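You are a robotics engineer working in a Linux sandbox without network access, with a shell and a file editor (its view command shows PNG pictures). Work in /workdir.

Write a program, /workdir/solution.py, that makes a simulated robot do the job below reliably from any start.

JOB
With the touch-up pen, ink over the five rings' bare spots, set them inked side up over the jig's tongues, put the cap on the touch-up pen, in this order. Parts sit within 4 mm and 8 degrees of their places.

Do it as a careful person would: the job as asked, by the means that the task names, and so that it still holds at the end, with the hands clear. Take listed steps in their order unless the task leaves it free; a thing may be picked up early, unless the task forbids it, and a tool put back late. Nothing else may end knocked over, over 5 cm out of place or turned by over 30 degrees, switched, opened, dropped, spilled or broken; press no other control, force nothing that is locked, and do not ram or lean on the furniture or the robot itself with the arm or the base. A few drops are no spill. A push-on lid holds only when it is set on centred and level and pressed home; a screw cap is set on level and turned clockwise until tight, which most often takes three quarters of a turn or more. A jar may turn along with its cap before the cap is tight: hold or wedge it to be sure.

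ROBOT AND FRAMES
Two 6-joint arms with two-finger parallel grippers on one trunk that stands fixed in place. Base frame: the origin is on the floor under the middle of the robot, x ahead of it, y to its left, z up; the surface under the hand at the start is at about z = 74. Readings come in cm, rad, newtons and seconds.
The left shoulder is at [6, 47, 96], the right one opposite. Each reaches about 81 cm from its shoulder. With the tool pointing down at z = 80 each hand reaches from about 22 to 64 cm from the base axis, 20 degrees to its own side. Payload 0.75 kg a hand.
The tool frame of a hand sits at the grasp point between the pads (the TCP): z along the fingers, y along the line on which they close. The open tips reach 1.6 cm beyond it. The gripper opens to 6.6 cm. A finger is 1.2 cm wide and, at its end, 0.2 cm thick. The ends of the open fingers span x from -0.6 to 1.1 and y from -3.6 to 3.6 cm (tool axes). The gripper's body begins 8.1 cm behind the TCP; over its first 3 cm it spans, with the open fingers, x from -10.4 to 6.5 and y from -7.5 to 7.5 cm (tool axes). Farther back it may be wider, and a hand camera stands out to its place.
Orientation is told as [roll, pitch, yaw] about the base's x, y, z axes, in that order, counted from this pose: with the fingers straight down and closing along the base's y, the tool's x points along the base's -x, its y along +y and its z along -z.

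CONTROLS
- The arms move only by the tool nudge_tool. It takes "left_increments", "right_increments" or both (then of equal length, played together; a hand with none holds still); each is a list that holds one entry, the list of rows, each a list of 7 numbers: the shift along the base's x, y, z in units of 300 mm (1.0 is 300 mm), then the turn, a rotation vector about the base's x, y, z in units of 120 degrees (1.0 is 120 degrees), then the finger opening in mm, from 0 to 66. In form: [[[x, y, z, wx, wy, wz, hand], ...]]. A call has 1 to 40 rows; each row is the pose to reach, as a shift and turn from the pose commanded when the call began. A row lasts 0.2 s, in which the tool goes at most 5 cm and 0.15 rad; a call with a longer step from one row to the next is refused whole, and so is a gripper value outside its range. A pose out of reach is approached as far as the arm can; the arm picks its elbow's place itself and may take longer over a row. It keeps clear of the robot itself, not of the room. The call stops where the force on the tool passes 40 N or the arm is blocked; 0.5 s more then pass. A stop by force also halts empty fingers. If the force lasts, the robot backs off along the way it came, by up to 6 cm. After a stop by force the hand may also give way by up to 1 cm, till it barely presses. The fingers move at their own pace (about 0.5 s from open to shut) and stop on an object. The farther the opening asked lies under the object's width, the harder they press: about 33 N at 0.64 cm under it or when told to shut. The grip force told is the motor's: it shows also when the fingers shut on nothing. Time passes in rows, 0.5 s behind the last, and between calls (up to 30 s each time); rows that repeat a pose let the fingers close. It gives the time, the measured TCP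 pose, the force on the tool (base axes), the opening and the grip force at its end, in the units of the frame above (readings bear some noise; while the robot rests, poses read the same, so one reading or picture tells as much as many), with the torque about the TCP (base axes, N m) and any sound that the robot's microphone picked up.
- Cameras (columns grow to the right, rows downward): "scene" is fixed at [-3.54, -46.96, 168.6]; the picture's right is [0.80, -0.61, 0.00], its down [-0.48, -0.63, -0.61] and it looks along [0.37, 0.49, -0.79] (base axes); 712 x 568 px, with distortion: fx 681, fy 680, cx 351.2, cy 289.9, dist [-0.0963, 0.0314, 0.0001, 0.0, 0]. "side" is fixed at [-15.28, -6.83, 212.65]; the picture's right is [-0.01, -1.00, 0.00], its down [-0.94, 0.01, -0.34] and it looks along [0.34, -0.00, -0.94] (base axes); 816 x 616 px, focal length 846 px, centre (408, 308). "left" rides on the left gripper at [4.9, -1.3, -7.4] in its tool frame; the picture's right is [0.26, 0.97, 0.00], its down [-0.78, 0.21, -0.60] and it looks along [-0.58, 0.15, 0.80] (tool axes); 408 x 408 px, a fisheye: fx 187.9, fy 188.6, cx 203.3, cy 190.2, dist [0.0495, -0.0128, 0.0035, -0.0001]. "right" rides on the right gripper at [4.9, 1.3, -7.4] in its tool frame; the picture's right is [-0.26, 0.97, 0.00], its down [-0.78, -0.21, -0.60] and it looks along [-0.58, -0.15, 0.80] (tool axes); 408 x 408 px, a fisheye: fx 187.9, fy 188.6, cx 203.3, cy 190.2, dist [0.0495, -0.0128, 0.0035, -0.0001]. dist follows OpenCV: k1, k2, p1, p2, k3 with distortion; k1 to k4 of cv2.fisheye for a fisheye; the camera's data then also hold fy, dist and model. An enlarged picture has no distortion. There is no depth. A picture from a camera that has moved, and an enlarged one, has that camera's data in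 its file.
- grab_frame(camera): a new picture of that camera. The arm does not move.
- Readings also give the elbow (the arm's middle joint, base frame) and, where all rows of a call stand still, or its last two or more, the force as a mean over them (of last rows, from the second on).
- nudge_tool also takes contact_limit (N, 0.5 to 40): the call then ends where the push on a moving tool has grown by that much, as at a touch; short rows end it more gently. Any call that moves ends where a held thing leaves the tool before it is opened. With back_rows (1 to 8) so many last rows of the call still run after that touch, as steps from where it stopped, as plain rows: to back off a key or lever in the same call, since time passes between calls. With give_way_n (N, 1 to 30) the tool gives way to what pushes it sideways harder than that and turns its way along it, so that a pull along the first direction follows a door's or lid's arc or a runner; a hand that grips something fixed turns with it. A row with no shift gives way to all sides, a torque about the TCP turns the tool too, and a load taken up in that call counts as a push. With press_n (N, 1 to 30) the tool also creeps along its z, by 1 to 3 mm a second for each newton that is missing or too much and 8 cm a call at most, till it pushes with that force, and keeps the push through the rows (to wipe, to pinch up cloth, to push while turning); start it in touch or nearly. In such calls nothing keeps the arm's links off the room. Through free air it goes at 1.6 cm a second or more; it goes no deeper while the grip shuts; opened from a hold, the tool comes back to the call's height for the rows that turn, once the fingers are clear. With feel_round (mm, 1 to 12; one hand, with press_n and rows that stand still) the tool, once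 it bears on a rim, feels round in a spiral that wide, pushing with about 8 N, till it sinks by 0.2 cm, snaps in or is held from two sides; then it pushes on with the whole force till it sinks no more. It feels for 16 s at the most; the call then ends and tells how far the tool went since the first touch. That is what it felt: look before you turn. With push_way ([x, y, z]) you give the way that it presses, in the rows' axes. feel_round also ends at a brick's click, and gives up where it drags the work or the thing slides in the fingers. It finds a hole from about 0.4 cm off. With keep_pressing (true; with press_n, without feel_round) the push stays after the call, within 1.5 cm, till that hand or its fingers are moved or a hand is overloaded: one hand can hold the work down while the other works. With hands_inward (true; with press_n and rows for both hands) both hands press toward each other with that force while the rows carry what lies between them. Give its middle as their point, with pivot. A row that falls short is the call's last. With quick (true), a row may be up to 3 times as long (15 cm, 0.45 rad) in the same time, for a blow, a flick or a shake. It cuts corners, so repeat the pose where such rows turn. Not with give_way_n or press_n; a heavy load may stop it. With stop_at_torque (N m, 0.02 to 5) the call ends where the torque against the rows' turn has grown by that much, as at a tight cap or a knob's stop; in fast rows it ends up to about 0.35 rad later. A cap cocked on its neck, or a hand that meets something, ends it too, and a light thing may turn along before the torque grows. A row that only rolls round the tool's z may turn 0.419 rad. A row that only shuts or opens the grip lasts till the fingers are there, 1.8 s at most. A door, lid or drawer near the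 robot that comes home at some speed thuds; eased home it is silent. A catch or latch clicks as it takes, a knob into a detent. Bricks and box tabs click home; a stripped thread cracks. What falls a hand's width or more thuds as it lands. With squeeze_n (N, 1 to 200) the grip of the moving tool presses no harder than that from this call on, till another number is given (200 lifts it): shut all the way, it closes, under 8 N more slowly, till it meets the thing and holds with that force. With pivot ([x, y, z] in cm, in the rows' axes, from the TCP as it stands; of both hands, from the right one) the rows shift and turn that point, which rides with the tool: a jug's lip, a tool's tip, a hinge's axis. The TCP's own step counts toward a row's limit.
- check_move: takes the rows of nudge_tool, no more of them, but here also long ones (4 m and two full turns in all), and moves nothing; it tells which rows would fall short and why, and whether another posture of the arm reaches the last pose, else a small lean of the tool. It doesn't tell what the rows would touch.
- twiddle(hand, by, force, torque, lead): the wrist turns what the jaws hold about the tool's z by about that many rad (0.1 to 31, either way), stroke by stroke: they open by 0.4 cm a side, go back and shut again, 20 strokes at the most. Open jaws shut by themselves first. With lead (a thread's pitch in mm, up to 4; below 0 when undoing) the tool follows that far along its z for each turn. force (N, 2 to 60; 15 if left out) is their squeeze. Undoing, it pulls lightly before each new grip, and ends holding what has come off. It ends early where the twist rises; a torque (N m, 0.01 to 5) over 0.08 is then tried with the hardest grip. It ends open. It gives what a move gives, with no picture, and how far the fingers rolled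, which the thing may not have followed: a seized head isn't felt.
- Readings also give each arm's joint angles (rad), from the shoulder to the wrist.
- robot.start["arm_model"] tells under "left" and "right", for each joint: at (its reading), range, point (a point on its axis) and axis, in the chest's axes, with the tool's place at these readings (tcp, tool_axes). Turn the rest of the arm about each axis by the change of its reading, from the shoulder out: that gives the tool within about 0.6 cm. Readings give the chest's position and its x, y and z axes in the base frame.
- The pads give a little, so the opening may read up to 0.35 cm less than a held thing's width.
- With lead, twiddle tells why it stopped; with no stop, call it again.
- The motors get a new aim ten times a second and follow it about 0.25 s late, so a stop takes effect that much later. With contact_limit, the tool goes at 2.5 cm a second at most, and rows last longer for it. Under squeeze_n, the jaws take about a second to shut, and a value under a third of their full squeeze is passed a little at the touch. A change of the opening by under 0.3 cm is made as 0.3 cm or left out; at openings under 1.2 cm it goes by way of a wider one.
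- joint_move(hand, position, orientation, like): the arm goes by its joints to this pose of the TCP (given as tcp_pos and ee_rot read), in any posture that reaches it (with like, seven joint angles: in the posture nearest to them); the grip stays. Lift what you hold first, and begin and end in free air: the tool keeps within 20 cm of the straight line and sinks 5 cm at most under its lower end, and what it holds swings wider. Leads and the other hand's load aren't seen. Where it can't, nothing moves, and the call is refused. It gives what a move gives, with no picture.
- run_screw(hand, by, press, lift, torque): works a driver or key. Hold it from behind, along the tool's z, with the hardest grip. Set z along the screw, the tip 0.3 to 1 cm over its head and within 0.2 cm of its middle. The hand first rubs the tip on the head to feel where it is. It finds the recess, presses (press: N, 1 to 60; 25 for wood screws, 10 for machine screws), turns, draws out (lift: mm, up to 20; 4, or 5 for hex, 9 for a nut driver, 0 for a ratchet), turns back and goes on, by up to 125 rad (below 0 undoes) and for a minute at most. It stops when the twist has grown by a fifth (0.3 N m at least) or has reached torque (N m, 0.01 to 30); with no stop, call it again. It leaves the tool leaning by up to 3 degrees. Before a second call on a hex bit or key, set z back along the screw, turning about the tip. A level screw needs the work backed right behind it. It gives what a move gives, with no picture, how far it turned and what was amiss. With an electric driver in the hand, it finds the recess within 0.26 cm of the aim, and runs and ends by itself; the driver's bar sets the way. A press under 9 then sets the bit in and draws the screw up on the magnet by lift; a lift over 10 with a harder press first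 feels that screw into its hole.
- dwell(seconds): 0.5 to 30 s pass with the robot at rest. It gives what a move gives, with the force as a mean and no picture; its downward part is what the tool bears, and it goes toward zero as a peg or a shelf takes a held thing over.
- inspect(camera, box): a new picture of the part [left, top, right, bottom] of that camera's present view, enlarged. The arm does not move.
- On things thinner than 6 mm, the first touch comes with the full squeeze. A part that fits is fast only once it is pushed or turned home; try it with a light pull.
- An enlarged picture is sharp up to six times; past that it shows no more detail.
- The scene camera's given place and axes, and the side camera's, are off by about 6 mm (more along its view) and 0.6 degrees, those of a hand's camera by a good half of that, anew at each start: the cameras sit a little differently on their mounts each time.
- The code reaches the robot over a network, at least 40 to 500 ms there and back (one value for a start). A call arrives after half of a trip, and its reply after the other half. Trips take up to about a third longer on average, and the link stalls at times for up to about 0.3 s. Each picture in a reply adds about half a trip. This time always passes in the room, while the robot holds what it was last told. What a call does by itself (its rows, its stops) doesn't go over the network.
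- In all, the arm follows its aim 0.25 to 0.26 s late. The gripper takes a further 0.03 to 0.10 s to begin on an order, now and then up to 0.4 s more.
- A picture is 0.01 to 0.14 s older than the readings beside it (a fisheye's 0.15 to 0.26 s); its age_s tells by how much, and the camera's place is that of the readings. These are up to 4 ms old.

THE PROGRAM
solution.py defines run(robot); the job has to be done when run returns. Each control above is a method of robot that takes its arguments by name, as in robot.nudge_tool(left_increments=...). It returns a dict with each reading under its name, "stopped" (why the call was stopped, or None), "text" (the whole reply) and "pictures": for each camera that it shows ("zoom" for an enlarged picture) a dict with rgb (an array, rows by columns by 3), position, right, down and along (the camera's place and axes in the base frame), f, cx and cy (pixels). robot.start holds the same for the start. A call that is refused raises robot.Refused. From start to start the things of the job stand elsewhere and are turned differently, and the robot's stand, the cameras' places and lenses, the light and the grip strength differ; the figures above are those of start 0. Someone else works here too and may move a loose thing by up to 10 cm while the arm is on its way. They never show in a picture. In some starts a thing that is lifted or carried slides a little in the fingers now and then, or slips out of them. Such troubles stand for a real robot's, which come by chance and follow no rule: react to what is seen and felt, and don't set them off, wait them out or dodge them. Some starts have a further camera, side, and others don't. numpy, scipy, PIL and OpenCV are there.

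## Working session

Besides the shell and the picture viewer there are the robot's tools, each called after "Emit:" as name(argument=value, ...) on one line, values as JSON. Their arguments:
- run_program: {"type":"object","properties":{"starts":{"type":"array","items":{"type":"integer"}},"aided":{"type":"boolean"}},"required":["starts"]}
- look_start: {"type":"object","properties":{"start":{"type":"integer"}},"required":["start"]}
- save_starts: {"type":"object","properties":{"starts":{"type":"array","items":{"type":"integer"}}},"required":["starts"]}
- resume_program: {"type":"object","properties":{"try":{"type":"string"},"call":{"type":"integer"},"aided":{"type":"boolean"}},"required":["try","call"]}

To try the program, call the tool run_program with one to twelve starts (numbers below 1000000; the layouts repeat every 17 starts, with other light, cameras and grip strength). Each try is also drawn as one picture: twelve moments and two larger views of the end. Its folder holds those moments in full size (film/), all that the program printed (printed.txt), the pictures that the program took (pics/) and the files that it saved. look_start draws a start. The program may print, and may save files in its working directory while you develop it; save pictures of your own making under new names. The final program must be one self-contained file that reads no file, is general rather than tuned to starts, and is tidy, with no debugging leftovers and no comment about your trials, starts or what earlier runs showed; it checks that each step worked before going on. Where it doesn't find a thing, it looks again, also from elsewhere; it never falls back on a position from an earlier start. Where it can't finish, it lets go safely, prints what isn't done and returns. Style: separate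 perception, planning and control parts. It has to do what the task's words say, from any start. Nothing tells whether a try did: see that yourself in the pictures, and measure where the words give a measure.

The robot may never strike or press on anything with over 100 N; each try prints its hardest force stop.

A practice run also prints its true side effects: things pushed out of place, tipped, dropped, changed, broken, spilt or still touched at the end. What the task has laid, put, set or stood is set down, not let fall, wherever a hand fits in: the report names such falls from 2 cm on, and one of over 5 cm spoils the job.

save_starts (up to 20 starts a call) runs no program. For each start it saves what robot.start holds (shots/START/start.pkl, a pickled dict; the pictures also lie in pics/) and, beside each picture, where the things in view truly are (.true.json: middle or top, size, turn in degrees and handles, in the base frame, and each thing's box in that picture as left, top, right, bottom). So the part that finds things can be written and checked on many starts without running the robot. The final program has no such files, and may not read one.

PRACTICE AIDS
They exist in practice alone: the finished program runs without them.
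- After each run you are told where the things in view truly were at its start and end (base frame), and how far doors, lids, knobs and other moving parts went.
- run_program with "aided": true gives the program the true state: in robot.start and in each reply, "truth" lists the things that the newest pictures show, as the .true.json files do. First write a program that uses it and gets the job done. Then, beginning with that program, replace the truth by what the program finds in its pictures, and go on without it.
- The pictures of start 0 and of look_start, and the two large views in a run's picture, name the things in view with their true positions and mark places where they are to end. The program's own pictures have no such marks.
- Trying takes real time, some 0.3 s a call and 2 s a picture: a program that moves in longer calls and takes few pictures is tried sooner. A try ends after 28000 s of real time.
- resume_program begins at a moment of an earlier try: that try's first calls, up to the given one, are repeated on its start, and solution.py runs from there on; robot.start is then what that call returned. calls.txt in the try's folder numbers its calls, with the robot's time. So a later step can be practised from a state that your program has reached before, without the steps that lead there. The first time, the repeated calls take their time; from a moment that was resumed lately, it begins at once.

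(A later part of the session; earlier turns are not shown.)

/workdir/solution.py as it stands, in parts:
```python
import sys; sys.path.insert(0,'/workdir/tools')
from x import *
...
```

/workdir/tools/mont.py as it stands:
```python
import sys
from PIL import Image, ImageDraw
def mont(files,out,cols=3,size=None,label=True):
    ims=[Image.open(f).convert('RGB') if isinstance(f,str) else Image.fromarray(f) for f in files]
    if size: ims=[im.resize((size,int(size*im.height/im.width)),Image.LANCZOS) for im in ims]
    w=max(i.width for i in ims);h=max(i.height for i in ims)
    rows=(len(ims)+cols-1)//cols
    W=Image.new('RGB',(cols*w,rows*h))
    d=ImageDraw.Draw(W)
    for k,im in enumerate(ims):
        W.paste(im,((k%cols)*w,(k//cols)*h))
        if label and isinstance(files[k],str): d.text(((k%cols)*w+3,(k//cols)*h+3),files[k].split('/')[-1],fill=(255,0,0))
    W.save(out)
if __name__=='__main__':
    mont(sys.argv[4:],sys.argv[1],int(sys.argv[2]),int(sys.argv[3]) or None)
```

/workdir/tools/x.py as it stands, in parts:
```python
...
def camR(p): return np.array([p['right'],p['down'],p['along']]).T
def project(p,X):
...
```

Emit:
run_program(starts=[0,5,15], aided=true)

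```text
start 0: the program ran to its end; ended at 379 s after 260 calls; force stops 0; side effects: none; picture: runs/005_start0/film.png
truly, at the start (base frame, cm): touch-up pen middle [40.3, -33.3, 81.7], turned -101.0 degrees; drying jig middle [43.4, 4.0, 75.5], turned -90.0 degrees; coated ring middle [32.3, 22.8, 74.2], turned -115.0 degrees; coated ring middle [33.2, -17.9, 74.2], turned -4.0 degrees; coated ring middle [33.6, 5.6, 74.2], turned 152.0 degrees; coated ring middle [26.1, -3.3, 74.2], turned -51.0 degrees; coated ring middle [26.0, -19.6, 74.2], turned -13.0 degrees; pen holder middle [41.1, -30.1, 77.3], turned -101.0 degrees; pen cap middle [41.6, -27.2, 76.5], turned -101.0 degrees; ring bundle middle [39.6, -64.0, 76.1], turned -75.0 degrees
truly, at the end (base frame, cm): touch-up pen middle [40.3, -33.3, 81.7], turned -101.0 degrees; drying jig middle [43.4, 4.0, 75.5], turned -90.0 degrees; coated ring middle [32.3, 22.8, 74.2], turned -115.0 degrees; coated ring middle [33.2, -17.9, 74.2], turned -4.0 degrees; coated ring middle [33.6, 5.6, 74.2], turned 152.0 degrees; coated ring middle [26.1, -3.3, 74.2], turned -51.0 degrees; coated ring middle [26.0, -19.6, 74.2], turned -13.0 degrees; ring bundle middle [39.6, -64.0, 76.1], turned -75.0 degrees; pen holder middle [41.1, -30.1, 77.3], turned -101.0 degrees; pen cap middle [41.6, -27.2, 76.5], turned -101.0 degrees; raw slider middle [28.9, 74.5, 76.5], turned -90.0 degrees; raw rectangle ring middle [33.2, 74.5, 76.5], turned -90.0 degrees; raw d-ring middle [37.5, 74.5, 76.6], turned -90.0 degrees; raw rectangle ring middle [41.8, 74.5, 76.5], turned -90.0 degrees; casting holder middle [39.6, 74.5, 74.8], turned -90.0 degrees; tray left inner wall middle [37.6, -76.7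, 74.1], turned to 0.0 degrees (shut 90.0, open 0.0)
truly, parts that move: tray left inner wall turns from 90 (shut) to 0 (open) degrees: 0 at the start, 0 to 0 on the way, 0 at the end; tray left wall top turns from 90 (shut) to 0 (open) degrees: 0 at the start, 0 to 0 on the way, 0 at the end

start 5: the program ran to its end; ended at 365 s after 260 calls; force stops 0; side effects: none; picture: runs/005_start5/film.png
truly, at the start (base frame, cm): touch-up pen middle [34.0, -22.4, 81.7], turned -74.0 degrees; drying jig middle [48.4, 14.0, 75.5], turned -90.0 degrees; coated ring middle [35.8, 33.3, 74.2], turned 127.0 degrees; coated ring middle [28.6, 17.0, 74.2], turned 176.0 degrees; coated ring middle [33.2, -8.5, 74.2], turned -12.0 degrees; coated ring middle [30.0, 6.5, 74.2], turned 142.0 degrees; coated ring middle [55.3, -13.9, 74.2], turned -147.0 degrees; pen holder middle [33.2, -19.2, 77.3], turned -74.0 degrees; pen cap middle [32.4, -16.4, 76.5], turned -74.0 degrees; ring bundle middle [44.6, -54.0, 76.1], turned -75.0 degrees; lot basket middle [74.6, -28.0, 77.5], turned -86.0 degrees; drying leaflet middle [73.5, 10.0, 87.3], turned -100.0 degrees
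truly, at the end (base frame, cm): touch-up pen middle [34.0, -22.4, 81.7], turned -74.0 degrees; drying jig middle [48.4, 14.0, 75.5], turned -90.0 degrees; coated ring middle [35.8, 33.3, 74.2], turned 127.0 degrees; coated ring middle [28.6, 17.0, 74.2], turned 176.0 degrees; coated ring middle [33.2, -8.5, 74.2], turned -12.0 degrees; coated ring middle [30.0, 6.5, 74.2], turned 142.0 degrees; coated ring middle [55.3, -13.9, 74.2], turned -147.0 degrees; ring bundle middle [44.6, -54.0, 76.1], turned -75.0 degrees; tray left inner wall middle [42.6, -66.7, 74.1], turned to 0.0 degrees (shut 90.0, open 0.0); tray left front ear middle [33.5, -72.2, 74.1], turned to 0.0 degrees (shut 90.0, open 0.0); pen holder middle [33.2, -19.2, 77.3], turned -74.0 degrees; tray left wall top middle [42.6, -69.5, 74.1], turned to 0.0 degrees (shut 90.0, open 0.0); tray left outer wall middle [42.6, -72.3, 74.1], turned to 0.0 degrees (shut 90.0, open 0.0); pen cap middle [32.4, -16.4, 76.5], turned -74.0 degrees
truly, parts that move: tray left front ear turns from 90 (shut) to 0 (open) degrees: 0 at the start, 0 to 0 on the way, 0 at the end; tray left inner wall turns from 90 (shut) to 0 (open) degrees: 0 at the start, 0 to 0 on the way, 0 at the end; tray left wall top turns from 90 (shut) to 0 (open) degrees: 0 at the start, 0 to 0 on the way, 0 at the end; tray left outer wall turns from 90 (shut) to 0 (open) degrees: 0 at the start, 0 to 0 on the way, 0 at the end

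start 15: the program ran to its end; ended at 377 s after 260 calls; force stops 0; side effects: none; picture: runs/005_start15/film.png
truly, at the start (base frame, cm): touch-up pen middle [37.7, -33.6, 81.7], turned -90.0 degrees; drying jig middle [53.3, -1.0, 75.5], turned -90.0 degrees; coated ring middle [39.9, 5.7, 74.2], turned 176.0 degrees; coated ring middle [32.0, 1.2, 74.2], turned -149.0 degrees; coated ring middle [57.8, 24.5, 74.2], turned -65.0 degrees; coated ring middle [44.0, -4.6, 74.2], turned -92.0 degrees; coated ring middle [42.1, -17.2, 74.2], turned -169.0 degrees; pen holder middle [37.8, -30.3, 77.3], turned -90.0 degrees; pen cap middle [37.8, -27.5, 76.5], turned -90.0 degrees; ring bundle middle [49.6, -69.0, 76.1], turned -75.0 degrees; lot basket middle [79.6, -43.0, 77.5], turned -86.0 degrees
truly, at the end (base frame, cm): touch-up pen middle [37.7, -33.6, 81.7], turned -90.0 degrees; drying jig middle [53.3, -1.0, 75.5], turned -90.0 degrees; coated ring middle [39.9, 5.7, 74.2], turned 176.0 degrees; coated ring middle [32.0, 1.2, 74.2], turned -149.0 degrees; coated ring middle [57.8, 24.5, 74.2], turned -65.0 degrees; coated ring middle [44.0, -4.6, 74.2], turned -92.0 degrees; coated ring middle [42.1, -17.2, 74.2], turned -169.0 degrees; pen holder middle [37.8, -30.3, 77.3], turned -90.0 degrees; pen cap middle [37.8, -27.5, 76.5], turned -90.0 degrees; raw slider middle [38.9, 69.5, 76.5], turned -90.0 degrees; raw rectangle ring middle [43.2, 69.5, 76.5], turned -90.0 degrees; raw d-ring middle [47.5, 69.5, 76.6], turned -90.0 degrees; ring bundle middle [49.6, -69.0, 76.1], turned -75.0 degrees
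```

```bash
cd /workdir; ls runs; cat runs/005*/printed.txt runs/006*/printed.txt runs/007*/printed.txt
```

```text
002_start0
003_start0
004_start0
005_start0
005_start15
005_start5cat: 'runs/006*/printed.txt': No such file or directory
cat: 'runs/007*/printed.txt': No such file or directory
```

```bash
cd /workdir; ls runs/005_start0; cat > tools/ef.py <<'EOF'
"""dev edge fitting"""
import numpy as np, cv2, pickle
from scipy.ndimage import map_coordinates, gaussian_filter1d
from scipy.optimize import least_squares
from scipy.spatial.transform import Rotation as Rot
from x import project, camR
def pc(p,C):
    q=dict(p,position=np.zeros(3),right=np.array([1.,0,0]),down=np.array([0,1.,0]),along=np.array([0,0,1.]))
    return project(q,C)
def samp(F,uv): return map_coordinates(F,[uv[...,1]-.5,uv[...,0]-.5],order=1,mode='nearest')
def blue(rgb):
    f=rgb.astype(np.float32); return f[...,2]-1.05*f[...,0]
def seg(a,b,n,trim=0.0):
    a=np.array(a,float);b=np.array(b,float);L=np.linalg.norm(b-a)
    t=np.linspace(trim/L,1-trim/L,n)[:,None]; return a+(b-a)*t, np.tile((b-a)/L,(n,1))
def search(F,uv,nrm,w,pol,sig=0.8):
    s=np.arange(-w-2,w+2.01,0.5)
    t=np.stack([-nrm[:,1],nrm[:,0]],1)
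    P=uv[:,None]+s[None,:,None]*nrm[:,None]
    prof=sum(samp(F,P+k*t[:,None]) for k in(-1.5,0,1.5))/3
    g=gaussian_filter1d(prof,sig*2,axis=1,order=1,mode='nearest')*2
    g=np.where(pol[:,None]==0,np.abs(g),g*pol[:,None])
    sc=g*np.exp(-.5*(s/w)**2*.7); sc[:,:3]=-1e9; sc[:,-3:]=-1e9
    i=sc.argmax(1); r=np.arange(len(i))
    for _ in range(2):
        i=np.clip(i+np.where(g[r,i+1]>g[r,i],1,np.where(g[r,i-1]>g[r,i],-1,0)),2,len(s)-3)
    a,b,c=g[r,i-1],g[r,i],g[r,i+1]
    d=np.clip(.5*(a-c)/np.minimum(a-2*b+c,-1e-6),-1,1)
    return s[i]+.5*d,b
def draw(p,uv,scale=3,uv2=None):
    im=cv2.resize(p['rgb'],None,fx=scale,fy=scale,interpolation=cv2.INTER_CUBIC)
    for u in uv: cv2.circle(im,(int(u[0]*scale*16-8),int(u[1]*scale*16-8)),16,(255,0,0),-1,cv2.LINE_AA,4)
    if uv2 is not None:
        for u in uv2: cv2.circle(im,(int(u[0]*scale*16-8),int(u[1]*scale*16-8)),14,(0,255,0),-1,cv2.LINE_AA,4)
    return im
EOF
python3 -c "
import sys; sys.path.insert(0,'tools')
from ef import *
from mont import mont
ims=[]
for r in ('005_start0','005_start5','005_start15'):
    L=pickle.load(open(f'runs/{r}/log.pkl','rb'))['log']
    k=[e for e in L if e['tag']=='kin']; t=[e for e in L if e['tag']=='tongue']
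    for e in (k[3],k[30],t[1],t[6]):
        ims.append(e['pic']['rgb'])
mont(ims,'/tmp/m.png',4)
"
```

```text
calls.txt
film
film.png
log.pkl
pics
printed.txt
solution.py
```

View /tmp/m.png

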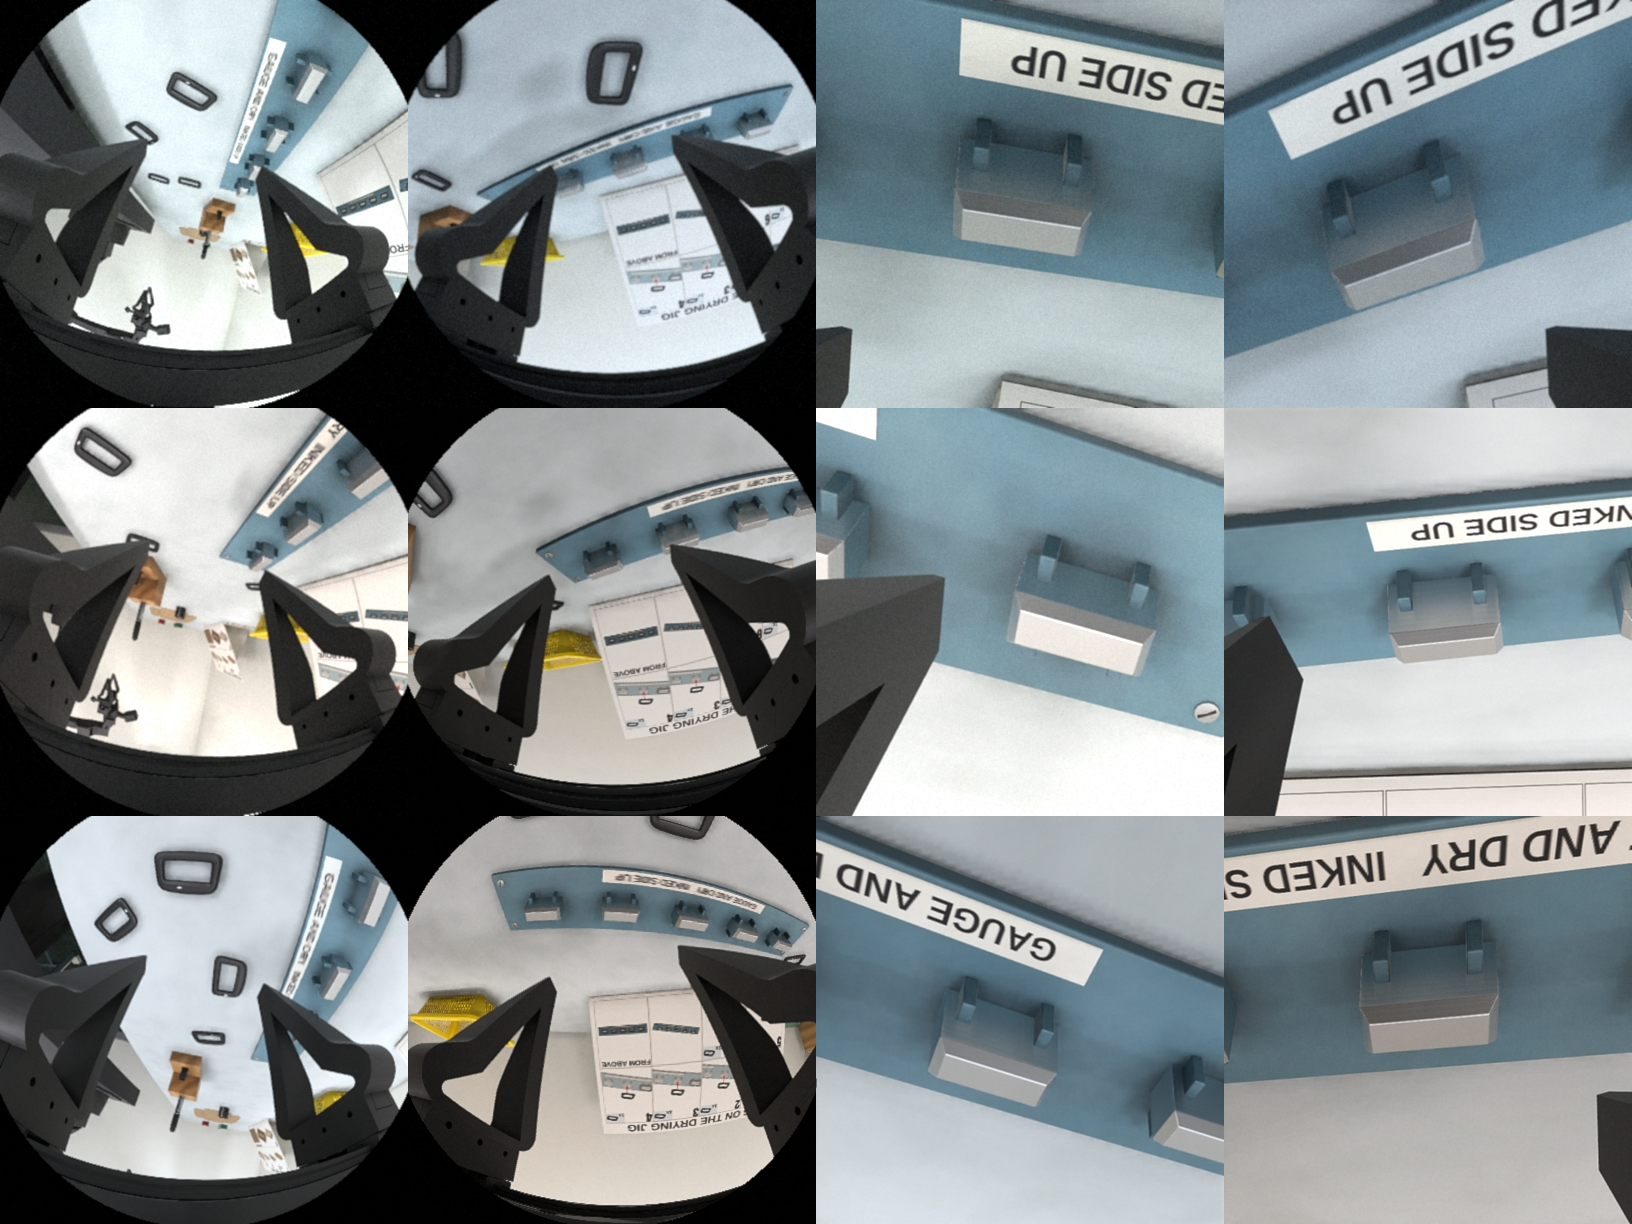

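```bash
cd /workdir; cat > tools/fitjig.py <<'EOF'
import sys; sys.path.insert(0,'/workdir/tools')
from ef import *
from x import *
from mont import mont
D0=dict(h=.5,lx0=-3.5,lx1=-2.2,ly=9.5,tx=0.0,pitch=7.6,ta=.5,tb=1.575,tz=3.0,ba=.75,bb=1.8,bz=2.55,L=20.5,W=3.75)
def hidden(X,c,d):
    # boxes of the tongues
    out=np.zeros(len(X),bool); v=c-X
    for k in range(-2,3):
        for lo,hi in (([d['tx']-d['ba']+.1,k*d['pitch']-d['bb']+.1,0],[d['tx']+d['ba']-.1,k*d['pitch']+d['bb']-.1,d['bz']-.05]),([d['tx']-d['ta']+.03,k*d['pitch']-d['tb']+.03,0],[d['tx']+d['ta']-.03,k*d['pitch']+d['tb']-.03,d['tz']-.03])):
            t0=(np.array(lo)-X)/v; t1=(np.array(hi)-X)/v
            a=np.minimum(t0,t1).max(1); b=np.maximum(t0,t1).min(1)
            out|=(a<b)&(b>0.004)
    return out
def edges(d,c):
    E=[]
    def add(a,b,n,hi,kind,trim=.15,ok=True):
        X,T=seg(a,b,n,trim); E.append((X,T,np.tile(hi,(n,1)),np.full(n,kind),np.full(n,ok)))
    L,W,h=d['L'],d['W'],d['h']
    for s in(-1,1):
        z=0 if c[0]*s>W else h; add([s*W,-L,z],[s*W,L,z],60,[s,0,0],0 if z else 1,.4)
        z=0 if c[1]*s>L else h; add([-W,s*L,z],[W,s*L,z],14,[0,s,0],0 if z else 1,.4)
        add([d['lx0'],s*d['ly'],h],[d['lx1'],s*d['ly'],h],6,[0,-s,0],2)
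    add([d['lx1'],-d['ly'],h],[d['lx1'],d['ly'],h],30,[-1,0,0],2); add([d['lx0'],-d['ly'],h],[d['lx0'],d['ly'],h],30,[1,0,0],2)
    for k in range(-2,3):
        o=np.array([d['tx'],k*d['pitch'],0])
        for s in(-1,1):
            add(o+[s*d['ta'],-d['tb'],d['tz']],o+[s*d['ta'],d['tb'],d['tz']],8,[-s,0,0],3)
            add(o+[-d['ta'],s*d['tb'],d['tz']],o+[d['ta'],s*d['tb'],d['tz']],5,[0,-s,0],3)
            n=np.array([s*(d['tz']-d['bz']),0,d['ba']-d['ta']]); n/=np.linalg.norm(n); v=c-o-[s*d['ba'],0,d['bz']]; v/=np.linalg.norm(v)
            add(o+[s*d['ba'],-d['bb'],d['bz']],o+[s*d['ba'],d['bb'],d['bz']],8,[-s*.5,0,1],4,ok=n@v>.25)
            n=np.array([0,s*(d['tz']-d['bz']),d['bb']-d['tb']]); n/=np.linalg.norm(n); v=c-o-[0,s*d['bb'],d['bz']]; v/=np.linalg.norm(v)
            add(o+[-d['ba'],s*d['bb'],d['bz']],o+[d['ba'],s*d['bb'],d['bz']],5,[0,-s*.5,1],4,ok=n@v>.25)
    return [np.concatenate(v) for v in zip(*E)]
def measure(p,R,c,d,w,kinds=(0,1,2,3,4)):
    """R: cam axes in jig frame, c: cam pos in jig frame"""
    X,T,Hh,K,ok=edges(d,c)
    C=(X-c)@R; uv=pc(p,C); t=pc(p,(X+.02*T-c)@R)-uv; t/=np.linalg.norm(t,axis=1)[:,None]+1e-12
    n=np.stack([-t[:,1],t[:,0]],1); pol=np.sign(((pc(p,(X+.02*Hh-c)@R)-uv)*n).sum(1))
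    H,W=p['rgb'].shape[:2]
    ok=ok&(C[:,2]>1)&(uv[:,0]>6)&(uv[:,1]>6)&(uv[:,0]<W-6)&(uv[:,1]<H-6)&~hidden(X,c,d)&np.isin(K,kinds)
    if 'F' not in p:
        p['F']=p['rgb'][...,0].astype(np.float32)
        b=cv2.GaussianBlur(p['rgb'].astype(np.float32),(0,0),1)
        p['dark']=cv2.dilate(((b.max(2)<85)&(b[...,2]-b[...,0]<16)).astype(np.uint8),np.ones((7,7),np.uint8))
        p['dark']=cv2.morphologyEx(((b.max(2)<85)&(b[...,2]-b[...,0]<16)).astype(np.uint8),cv2.MORPH_OPEN,np.ones((5,5),np.uint8)); p['dark']=cv2.dilate(p['dark'],np.ones((9,9),np.uint8))
    ok&=samp(p['dark'].astype(np.float32),uv)<.1
    i=np.where(ok)[0]
    s,g=search(p['F'],uv[i],n[i],w,pol[i]); k=g>2.5
    return i[k],(uv[i]+s[:,None]*n[i])[k],n[i][k],K[i][k]
def posefit(p,R,c,d,ws,kinds=(0,1,2,3),prior=(.1,3)):
    Ra,ca=R.copy(),c.copy()
    for w in ws:
        i,m,n,K=measure(p,R,c,d,w,kinds if w<5 else (0,1,2))
        if len(i)<20: return None
        X=edges(d,c)[0][i]
        def f(v):
            Rn=Rot.from_rotvec(v[:3]).as_matrix()@R; cn=c+v[3:]
            return np.r_[((pc(p,(X-cn)@Rn)-m)*n).sum(1),Rot.from_matrix(Rn@Ra.T).as_rotvec()/prior[0]*w*.3,(cn-ca)/prior[1]*w*.3]
        r=least_squares(f,np.zeros(6),loss='cauchy',f_scale=max(.4,w*.2),x_scale=[.05]*3+[1]*3)
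        R=Rot.from_rotvec(r.x[:3]).as_matrix()@R; c=c+r.x[3:]
    res=f(r.x)[:-6]
    cov=np.linalg.inv(r.jac.T@r.jac)*.3**2
    return R,c,res,K,cov
if __name__=='__main__':
    out={}
    for run in sys.argv[1:]:
        D=pickle.load(open(f'/workdir/runs/{run}/log.pkl','rb')); L=D['log']
        J=np.array([t for t in D['start']['truth'] if t['name']=='drying jig'][0]['centre']); J[2]=74
        ims=[]; V=[]; last=None
        for k,e in enumerate(L):
            p=e['pic']
            if e['tag']=='kin': r=posefit(p,camR(p),p['position']-J,D0,(20,14,10,6,4,2.5,2)); last=r
            elif e['tag']=='tongue' and last: r=posefit(p,last[0],last[1],D0,(6,4,2.5,2),prior=(.003,.1))
            elif e['tag']=='jig': r=posefit(p,camR(p),p['position']-J,D0,(60,40,20,10,6,4,2.5,2),prior=(.01,1))
            else: continue
            if r is None: print(k,'fail'); continue
            R,c,res,K,cov=r
            print(k,e['cam'],e['tag'],len(res),round(np.mean(np.abs(res)<.7),2),np.round(np.degrees(Rot.from_matrix(R@camR(p).T).as_rotvec()),2),np.round(c+J-p['position'],2),np.round(np.degrees(np.sqrt(np.diag(cov)[:3])),2))
            V.append(dict(k=k,R=R,c=c,good=np.mean(np.abs(res)<.7),n=len(res),cov=cov))
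            if len(ims)<12 and (e['tag']!='kin' or k%6==0) and p['rgb'].shape[0]==408:
                X=edges(D0,c)[0]; i,m,n,K=measure(p,R,c,D0,2); ims.append(draw(p,pc(p,(X[i]-c)@R),1.5))
        pickle.dump(V,open(f'/workdir/runs/{run}/poses.pkl','wb'))
        mont(ims,'/tmp/m.png',4)
EOF
time python3 tools/fitjig.py 005_start0
```

```text
1 side jig 167 0.66 [-1.46 -2.08 -0.59] [-4.28  3.54 -2.82] [0.11 0.05 0.05]
2 side jig 241 0.63 [ 1.69 -2.05  0.82] [-4.04 -5.22 -3.18] [0.15 0.05 0.07]
3 side jig 177 0.69 [ 1.18 -2.03  0.6 ] [-3.9  -3.7  -3.32] [0.12 0.04 0.06]
11 scene jig 170 0.66 [ 0.87 -2.09  0.79] [-2.32 -2.18 -3.24] [0.08 0.05 0.05]
12 scene jig 261 0.73 [ 1.29 -2.28  1.11] [-1.89 -2.64 -4.55] [0.08 0.04 0.05]
13 scene jig 190 0.76 [ 0.53 -2.16  0.7 ] [-2.18 -1.18 -3.59] [0.09 0.05 0.06]
20 left kin 273 0.9 [-0.23 -0.02  1.21] [-0.03 -0.11  0.51] [0.11 0.16 0.11]
21 left kin 273 0.96 [-0.31 -0.79  1.22] [-0.57  0.1   0.01] [0.06 0.1  0.04]
22 left kin 331 0.92 [ 0.32 -1.16  1.43] [-0.56 -0.04  0.17] [0.04 0.11 0.03]
23 left kin 241 0.87 [-0.2  -0.73  0.4 ] [-0.57  0.24 -0.35] [0.07 0.11 0.04]
24 left kin 209 0.95 [-0.31 -1.28  1.25] [-0.32 -0.27  0.15] [0.08 0.09 0.07]
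25 left kin 180 0.91 [ 0.39 -0.98  1.04] [-0.41  0.28 -0.1 ] [0.06 0.13 0.04]
26 left kin 350 0.91 [-0.23 -0.9   1.37] [-0.41 -0.12  0.22] [0.04 0.09 0.04]
27 left tongue 86 0.85 [-0.24 -1.54  1.44] [-0.41 -0.09 -0.19] [0.06 0.04 0.05]
28 left kin 252 0.89 [-0.29  0.67  1.48] [-0.25  0.03  0.6 ] [0.1  0.15 0.09]
29 left kin 201 0.94 [0.25 0.04 1.32] [-0.15 -0.08  0.42] [0.06 0.22 0.06]
30 left kin 319 0.9 [ 0.01 -0.86  1.33] [-0.46 -0.08  0.15] [0.04 0.08 0.03]
31 left kin 322 0.77 [-0.11  0.03  1.37] [-0.1  -0.2   0.52] [0.06 0.15 0.06]
32 left kin 280 0.57 [-0.88 -0.84  1.16] [-0.37 -0.14  0.44] [0.04 0.11 0.07]
33 left kin 319 0.89 [ 0.03 -1.01  1.39] [-0.36 -0.24  0.22] [0.04 0.08 0.03]
34 left kin 342 0.92 [-0.54 -1.16  1.49] [-0.41 -0.16  0.43] [0.04 0.09 0.03]
35 left tongue 79 0.78 [-0.46 -1.76  1.52] [-0.43 -0.14 -0.08] [0.08 0.04 0.07]
36 left kin 35 0.91 [2.21 1.42 2.43] [-0.15 -1.19  1.39] [0.4  0.53 0.32]
37 left kin 179 0.91 [-0.31 -0.94  1.21] [-0.45  0.44  0.03] [0.09 0.11 0.06]
38 left kin 206 0.88 [ 0.08 -0.26  1.28] [-0.2  -0.02  0.4 ] [0.06 0.17 0.05]
39 left kin 197 0.89 [ 0.25 -1.32  0.68] [-0.68  0.23 -0.39] [0.13 0.12 0.05]
40 left kin 226 0.87 [-0.82 -0.6   0.93] [-0.21 -0.16  0.34] [0.06 0.11 0.07]
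41 left kin 104 0.92 [0.32 0.57 0.59] [-0.18  0.29 -0.01] [0.08 0.14 0.05]
42 left kin 334 0.96 [-0.39 -0.72  1.37] [-0.35 -0.15  0.29] [0.03 0.08 0.03]
43 left tongue 53 0.91 [-0.45 -1.35  1.38] [-0.34 -0.2  -0.  ] [0.07 0.03 0.07]
44 left kin 146 0.65 [0.72 0.68 1.5 ] [-0.32 -0.53  1.17] [0.31 0.2  0.38]
45 left kin 226 0.76 [ 0.24 -0.07  1.36] [-0.1  -0.26  0.64] [0.11 0.23 0.11]
46 left kin 215 0.88 [0.32 0.05 1.4 ] [-0.2  -0.19  0.42] [0.08 0.15 0.06]
47 left kin 263 0.57 [-0.84 -0.93  1.11] [-0.34 -0.07  0.31] [0.06 0.12 0.08]
48 left kin 200 0.94 [-0.43  0.01  0.23] [-0.58  0.12 -0.21] [0.08 0.1  0.06]
49 left kin 184 0.87 [ 0.04 -0.02  1.06] [-0.08 -0.07  0.44] [0.15 0.18 0.13]
50 left kin 307 0.91 [ 0.39 -1.04  1.31] [-0.64  0.09  0.13] [0.06 0.11 0.04]
51 left tongue 91 0.66 [ 0.4  -1.57  1.23] [-0.76  0.05 -0.13] [0.07 0.04 0.05]
52 right kin 194 0.63 [ 1.9   1.26 -0.48] [-0.33  0.21  0.16] [0.07 0.18 0.09]
53 right kin 296 0.77 [ 1.44  0.31 -1.86] [0.21 0.19 0.43] [0.07 0.14 0.06]
54 right kin 201 0.56 [2.03 1.11 0.18] [-0.29 -0.14  0.02] [0.06 0.15 0.08]
55 right kin 209 0.92 [ 2.3  -0.4  -0.78] [-0.19  0.23 -0.12] [0.08 0.15 0.04]
56 right kin 248 0.64 [2.72 2.75 0.15] [-0.15 -0.08  0.93] [0.08 0.21 0.07]
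57 right kin 271 0.85 [ 1.18 -0.82 -1.92] [0.17 0.13 0.02] [0.06 0.12 0.05]
58 right kin 251 0.58 [1.92 1.15 0.24] [-0.22 -0.01  0.07] [0.04 0.12 0.05]
59 right tongue 55 0.58 [1.87 1.51 0.21] [-0.18 -0.07  0.17] [0.06 0.04 0.07]
60 right kin 264 0.67 [ 2.18  0.85 -1.33] [0.17 0.35 0.33] [0.09 0.19 0.08]
61 right kin 154 0.59 [2.28 0.99 0.19] [-0.23 -0.1   0.09] [0.07 0.14 0.09]
62 right kin 154 0.83 [ 2.19  0.4  -0.46] [-0.19  0.36 -0.15] [0.15 0.15 0.12]
63 right kin 140 0.69 [ 2.05  2.15 -0.58] [-0.65  0.37  0.83] [0.12 0.16 0.16]
64 right kin 293 0.89 [ 2.46 -0.71 -0.81] [-0.25  0.29 -0.35] [0.05 0.1  0.03]
65 right kin 170 0.81 [ 2.14  1.23 -0.69] [0.04 0.24 0.19] [0.1  0.24 0.09]
66 right kin 102 0.85 [ 2.24  0.58 -0.77] [-0.12  0.27  0.07] [0.23 0.17 0.22]
67 right tongue 70 0.77 [ 2.34 -0.03 -0.72] [-0.21  0.29 -0.26] [0.07 0.05 0.06]
68 right kin 204 0.74 [ 2.19  1.15 -0.04] [-0.17  0.12  0.06] [0.07 0.18 0.07]
69 right kin 252 0.61 [2.52 2.42 0.47] [-0.41 -0.1   0.79] [0.09 0.17 0.1 ]
70 right kin 216 0.93 [ 2.36 -0.17 -0.73] [-0.21  0.16 -0.07] [0.08 0.15 0.04]
71 right kin 335 0.81 [ 2.12 -1.11 -1.11] [-0.18  0.24 -0.15] [0.05 0.11 0.03]
72 right kin 238 0.84 [ 2.3   0.03 -0.44] [-0.24  0.04  0.06] [0.06 0.09 0.05]
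73 right kin 173 0.96 [ 2.4  -0.99 -1.05] [-0.3   0.38 -0.42] [0.19 0.15 0.11]
74 right kin 270 0.85 [ 2.13  1.99 -0.09] [-0.12 -0.04  0.28] [0.06 0.15 0.06]
75 right tongue 77 0.79 [ 2.07  0.79 -0.04] [-0.28 -0.05 -0.14] [0.06 0.04 0.06]
76 right kin 276 0.75 [ 2.13  1.56 -0.31] [0.01 0.22 0.34] [0.08 0.15 0.06]
77 right kin 276 0.64 [2.08 1.26 0.51] [-0.21 -0.05  0.14] [0.05 0.13 0.06]
78 right kin 237 0.84 [ 1.88 -1.44 -1.55] [-0.11  0.57 -0.24] [0.07 0.14 0.04]
79 right kin 177 0.58 [ 2.03  2.78 -0.59] [-0.5   0.2   0.98] [0.14 0.22 0.14]
80 right kin 156 0.87 [ 2.51 -1.31 -0.89] [-0.08  0.23 -0.17] [0.09 0.12 0.06]
81 right kin 339 0.86 [ 2.27  0.59 -0.31] [-0.14  0.15  0.1 ] [0.04 0.11 0.04]
82 right kin 209 0.55 [ 1.5   1.58 -0.39] [-0.35  0.21  0.12] [0.05 0.14 0.08]
83 right tongue 80 0.66 [ 1.46  1.58 -0.42] [-0.36  0.17  0.08] [0.05 0.06 0.07]
real	0m10.084s
user	0m9.954s
sys	0m0.242s
```

View /tmp/m.png

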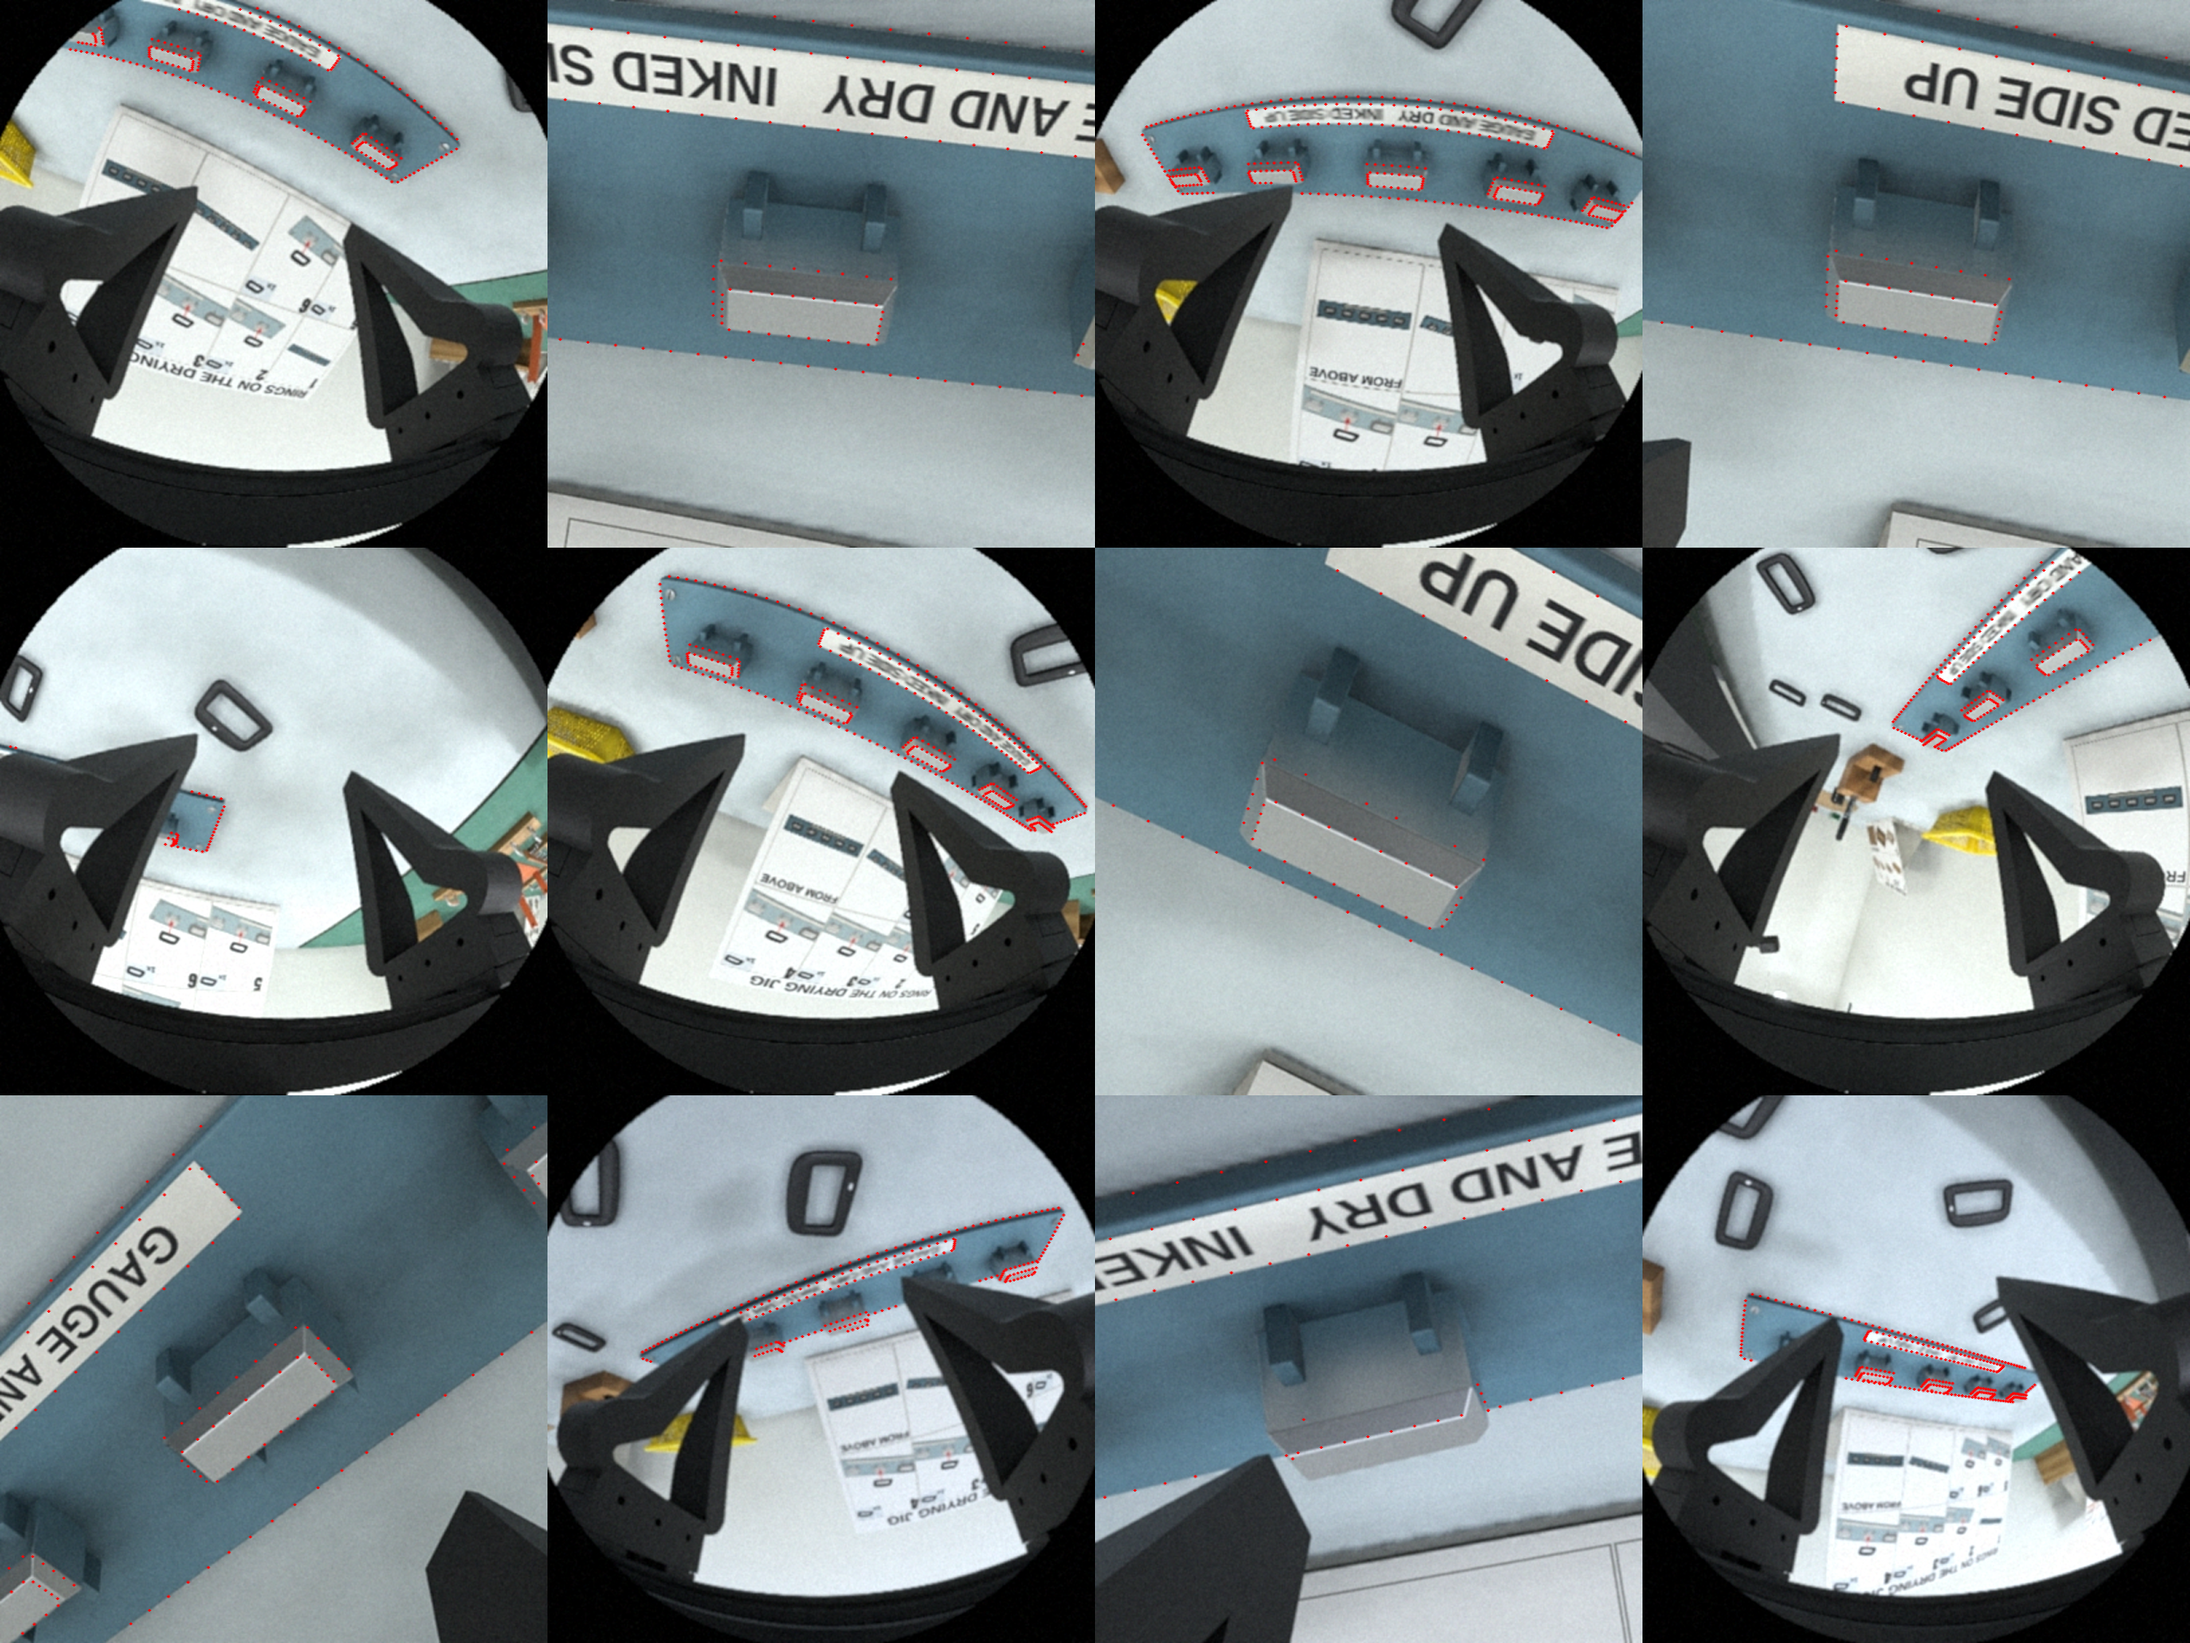

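```bash
cd /workdir; cat > tools/bajig.py <<'EOF'
import sys; sys.path.insert(0,'/workdir/tools')
from fitjig import *
from scipy.sparse import lil_matrix
d=dict(D0,h=.6); keys=['h','lx0','lx1','ly','tx','pitch','ta','tb','tz','ba','bb','bz','W']
G=[]
for run in ('005_start0','005_start5','005_start15'):
    D=pickle.load(open(f'/workdir/runs/{run}/log.pkl','rb')); L=D['log']
    J=np.array([t for t in D['start']['truth'] if t['name']=='drying jig'][0]['centre']); J[2]=74
    for k,e in enumerate(L):
        p=e['pic']
        if e['tag']=='kin':
            r=posefit(p,camR(p),p['position']-J,d,(20,14,10,6,4,2.5,2))
            if r is None or len(r[2])<100: G.append(None); continue
            G.append(dict(run=run,k=k,R=r[0],c=r[1],pics=[p]))
        elif e['tag']=='tongue' and G[-1]: G[-1]['pics'].append(p)
G=[g for g in G if g]
for it,w in enumerate((3,3,2.5,2,1.5,1.5)):
    Hs=np.zeros((len(keys),)*2); bs=np.zeros(len(keys)); keep=[]; allr=[];allk=[]
    for g in G:
        R,c=g['R'],g['c']; rs=[];Jp=[];Jd=[]
        for p in g['pics']:
            z=p['f']>200
            i,m,n,K=measure(p,R,c,d,w*(2 if z else 1),(0,1,2,3,4) if z else (0,1,2,3))
            def f(v,dd):
                Rn=Rot.from_rotvec(v[:3]).as_matrix()@R
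                return ((pc(p,(dd[i]-c-v[3:])@Rn)-m)*n).sum(1)
            X=edges(d,c)[0]; r=f(np.zeros(6),X)
            wt=np.sqrt((3 if z else 1)/(1+(r/(w*(.4 if z else .25)))**2))
            rs.append(r*wt); Jp.append(np.stack([(f(np.eye(6)[a]*1e-4,X)-r)/1e-4*wt for a in range(6)],1))
            Jd.append(np.stack([(f(np.zeros(6),edges(dict(d,**{a:d[a]+1e-4}),c)[0])-r)/1e-4*wt for a in keys],1))
            allr.append(r); allk.append(K+10*z)
        r=np.concatenate(rs);A=np.concatenate(Jp);B=np.concatenate(Jd)
        Ai=np.linalg.inv(A.T@A+np.diag([100]*3+[.3]*3)); AB=A.T@B
        Hs+=B.T@B-AB.T@Ai@AB; bs+=B.T@r-AB.T@Ai@(A.T@r); keep.append((Ai,AB,A.T@r))
    dd=-np.linalg.solve(Hs,bs)*1.3
    for a,v in zip(keys,dd): d[a]+=v
    for g,(Ai,AB,Ar) in zip(G,keep):
        v=-Ai@(Ar+AB@dd); g['R']=Rot.from_rotvec(v[:3]).as_matrix()@g['R']; g['c']=g['c']+v[3:]
    allr=np.concatenate(allr);allk=np.concatenate(allk)
    print({a:round(float(d[a]),3) for a in keys},{int(k):round(float(np.median(np.abs(allr[allk==k]))),2) for k in np.unique(allk)})
pickle.dump(d,open('/tmp/jigd.pkl','wb'))
ims=[]
for g in G:
    if len(g['pics'])>1 and len(ims)<8:
        p=g['pics'][1]; X,T,Hh,K,ok=edges(d,g['c']); ims.append(draw(p,pc(p,(X[ok]-g['c'])@g['R']),1))
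mont(ims,'/tmp/m.png',4)
EOF
time python3 tools/bajig.py
```

```text
{'h': 0.575, 'lx0': -3.576, 'lx1': -2.209, 'ly': 9.544, 'tx': 0.163, 'pitch': 7.625, 'ta': 0.52, 'tb': 1.569, 'tz': 2.902, 'ba': 0.751, 'bb': 1.804, 'bz': 2.536, 'W': 3.737} {0: 0.11, 1: 0.08, 2: 0.37, 3: 0.42, 10: 0.86, 11: 1.14, 12: 1.49, 13: 2.35, 14: 3.02}
{'h': 0.576, 'lx0': -3.554, 'lx1': -2.208, 'ly': 9.535, 'tx': 0.17, 'pitch': 7.619, 'ta': 0.517, 'tb': 1.565, 'tz': 2.909, 'ba': 0.76, 'bb': 1.803, 'bz': 2.545, 'W': 3.731} {0: 0.11, 1: 0.08, 2: 0.24, 3: 0.31, 10: 0.12, 11: 0.53, 12: 0.75, 13: 0.59, 14: 0.45}
{'h': 0.574, 'lx0': -3.554, 'lx1': -2.213, 'ly': 9.532, 'tx': 0.163, 'pitch': 7.619, 'ta': 0.517, 'tb': 1.562, 'tz': 2.915, 'ba': 0.759, 'bb': 1.805, 'bz': 2.55, 'W': 3.734} {0: 0.11, 1: 0.11, 2: 0.29, 3: 0.32, 10: 0.1, 11: 0.49, 12: 0.42, 13: 0.39, 14: 0.32}
{'h': 0.567, 'lx0': -3.555, 'lx1': -2.215, 'ly': 9.532, 'tx': 0.158, 'pitch': 7.619, 'ta': 0.517, 'tb': 1.561, 'tz': 2.913, 'ba': 0.758, 'bb': 1.805, 'bz': 2.548, 'W': 3.737} {0: 0.11, 1: 0.11, 2: 0.3, 3: 0.31, 10: 0.09, 11: 0.4, 12: 0.37, 13: 0.32, 14: 0.29}
{'h': 0.557, 'lx0': -3.554, 'lx1': -2.216, 'ly': 9.532, 'tx': 0.155, 'pitch': 7.619, 'ta': 0.518, 'tb': 1.56, 'tz': 2.909, 'ba': 0.756, 'bb': 1.805, 'bz': 2.54, 'W': 3.74} {0: 0.11, 1: 0.1, 2: 0.31, 3: 0.29, 10: 0.08, 11: 0.36, 12: 0.34, 13: 0.25, 14: 0.27}
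{'h': 0.55, 'lx0': -3.553, 'lx1': -2.216, 'ly': 9.531, 'tx': 0.154, 'pitch': 7.618, 'ta': 0.518, 'tb': 1.559, 'tz': 2.905, 'ba': 0.756, 'bb': 1.805, 'bz': 2.536, 'W': 3.742} {0: 0.11, 1: 0.09, 2: 0.31, 3: 0.29, 10: 0.07, 11: 0.3, 12: 0.3, 13: 0.22, 14: 0.25}/workdir/tools/fitjig.py:11: RuntimeWarning: divide by zero encountered in divide
  t0=(np.array(lo)-X)/v; t1=(np.array(hi)-X)/v

real	0m40.961s
user	0m40.744s
sys	0m0.352s
```

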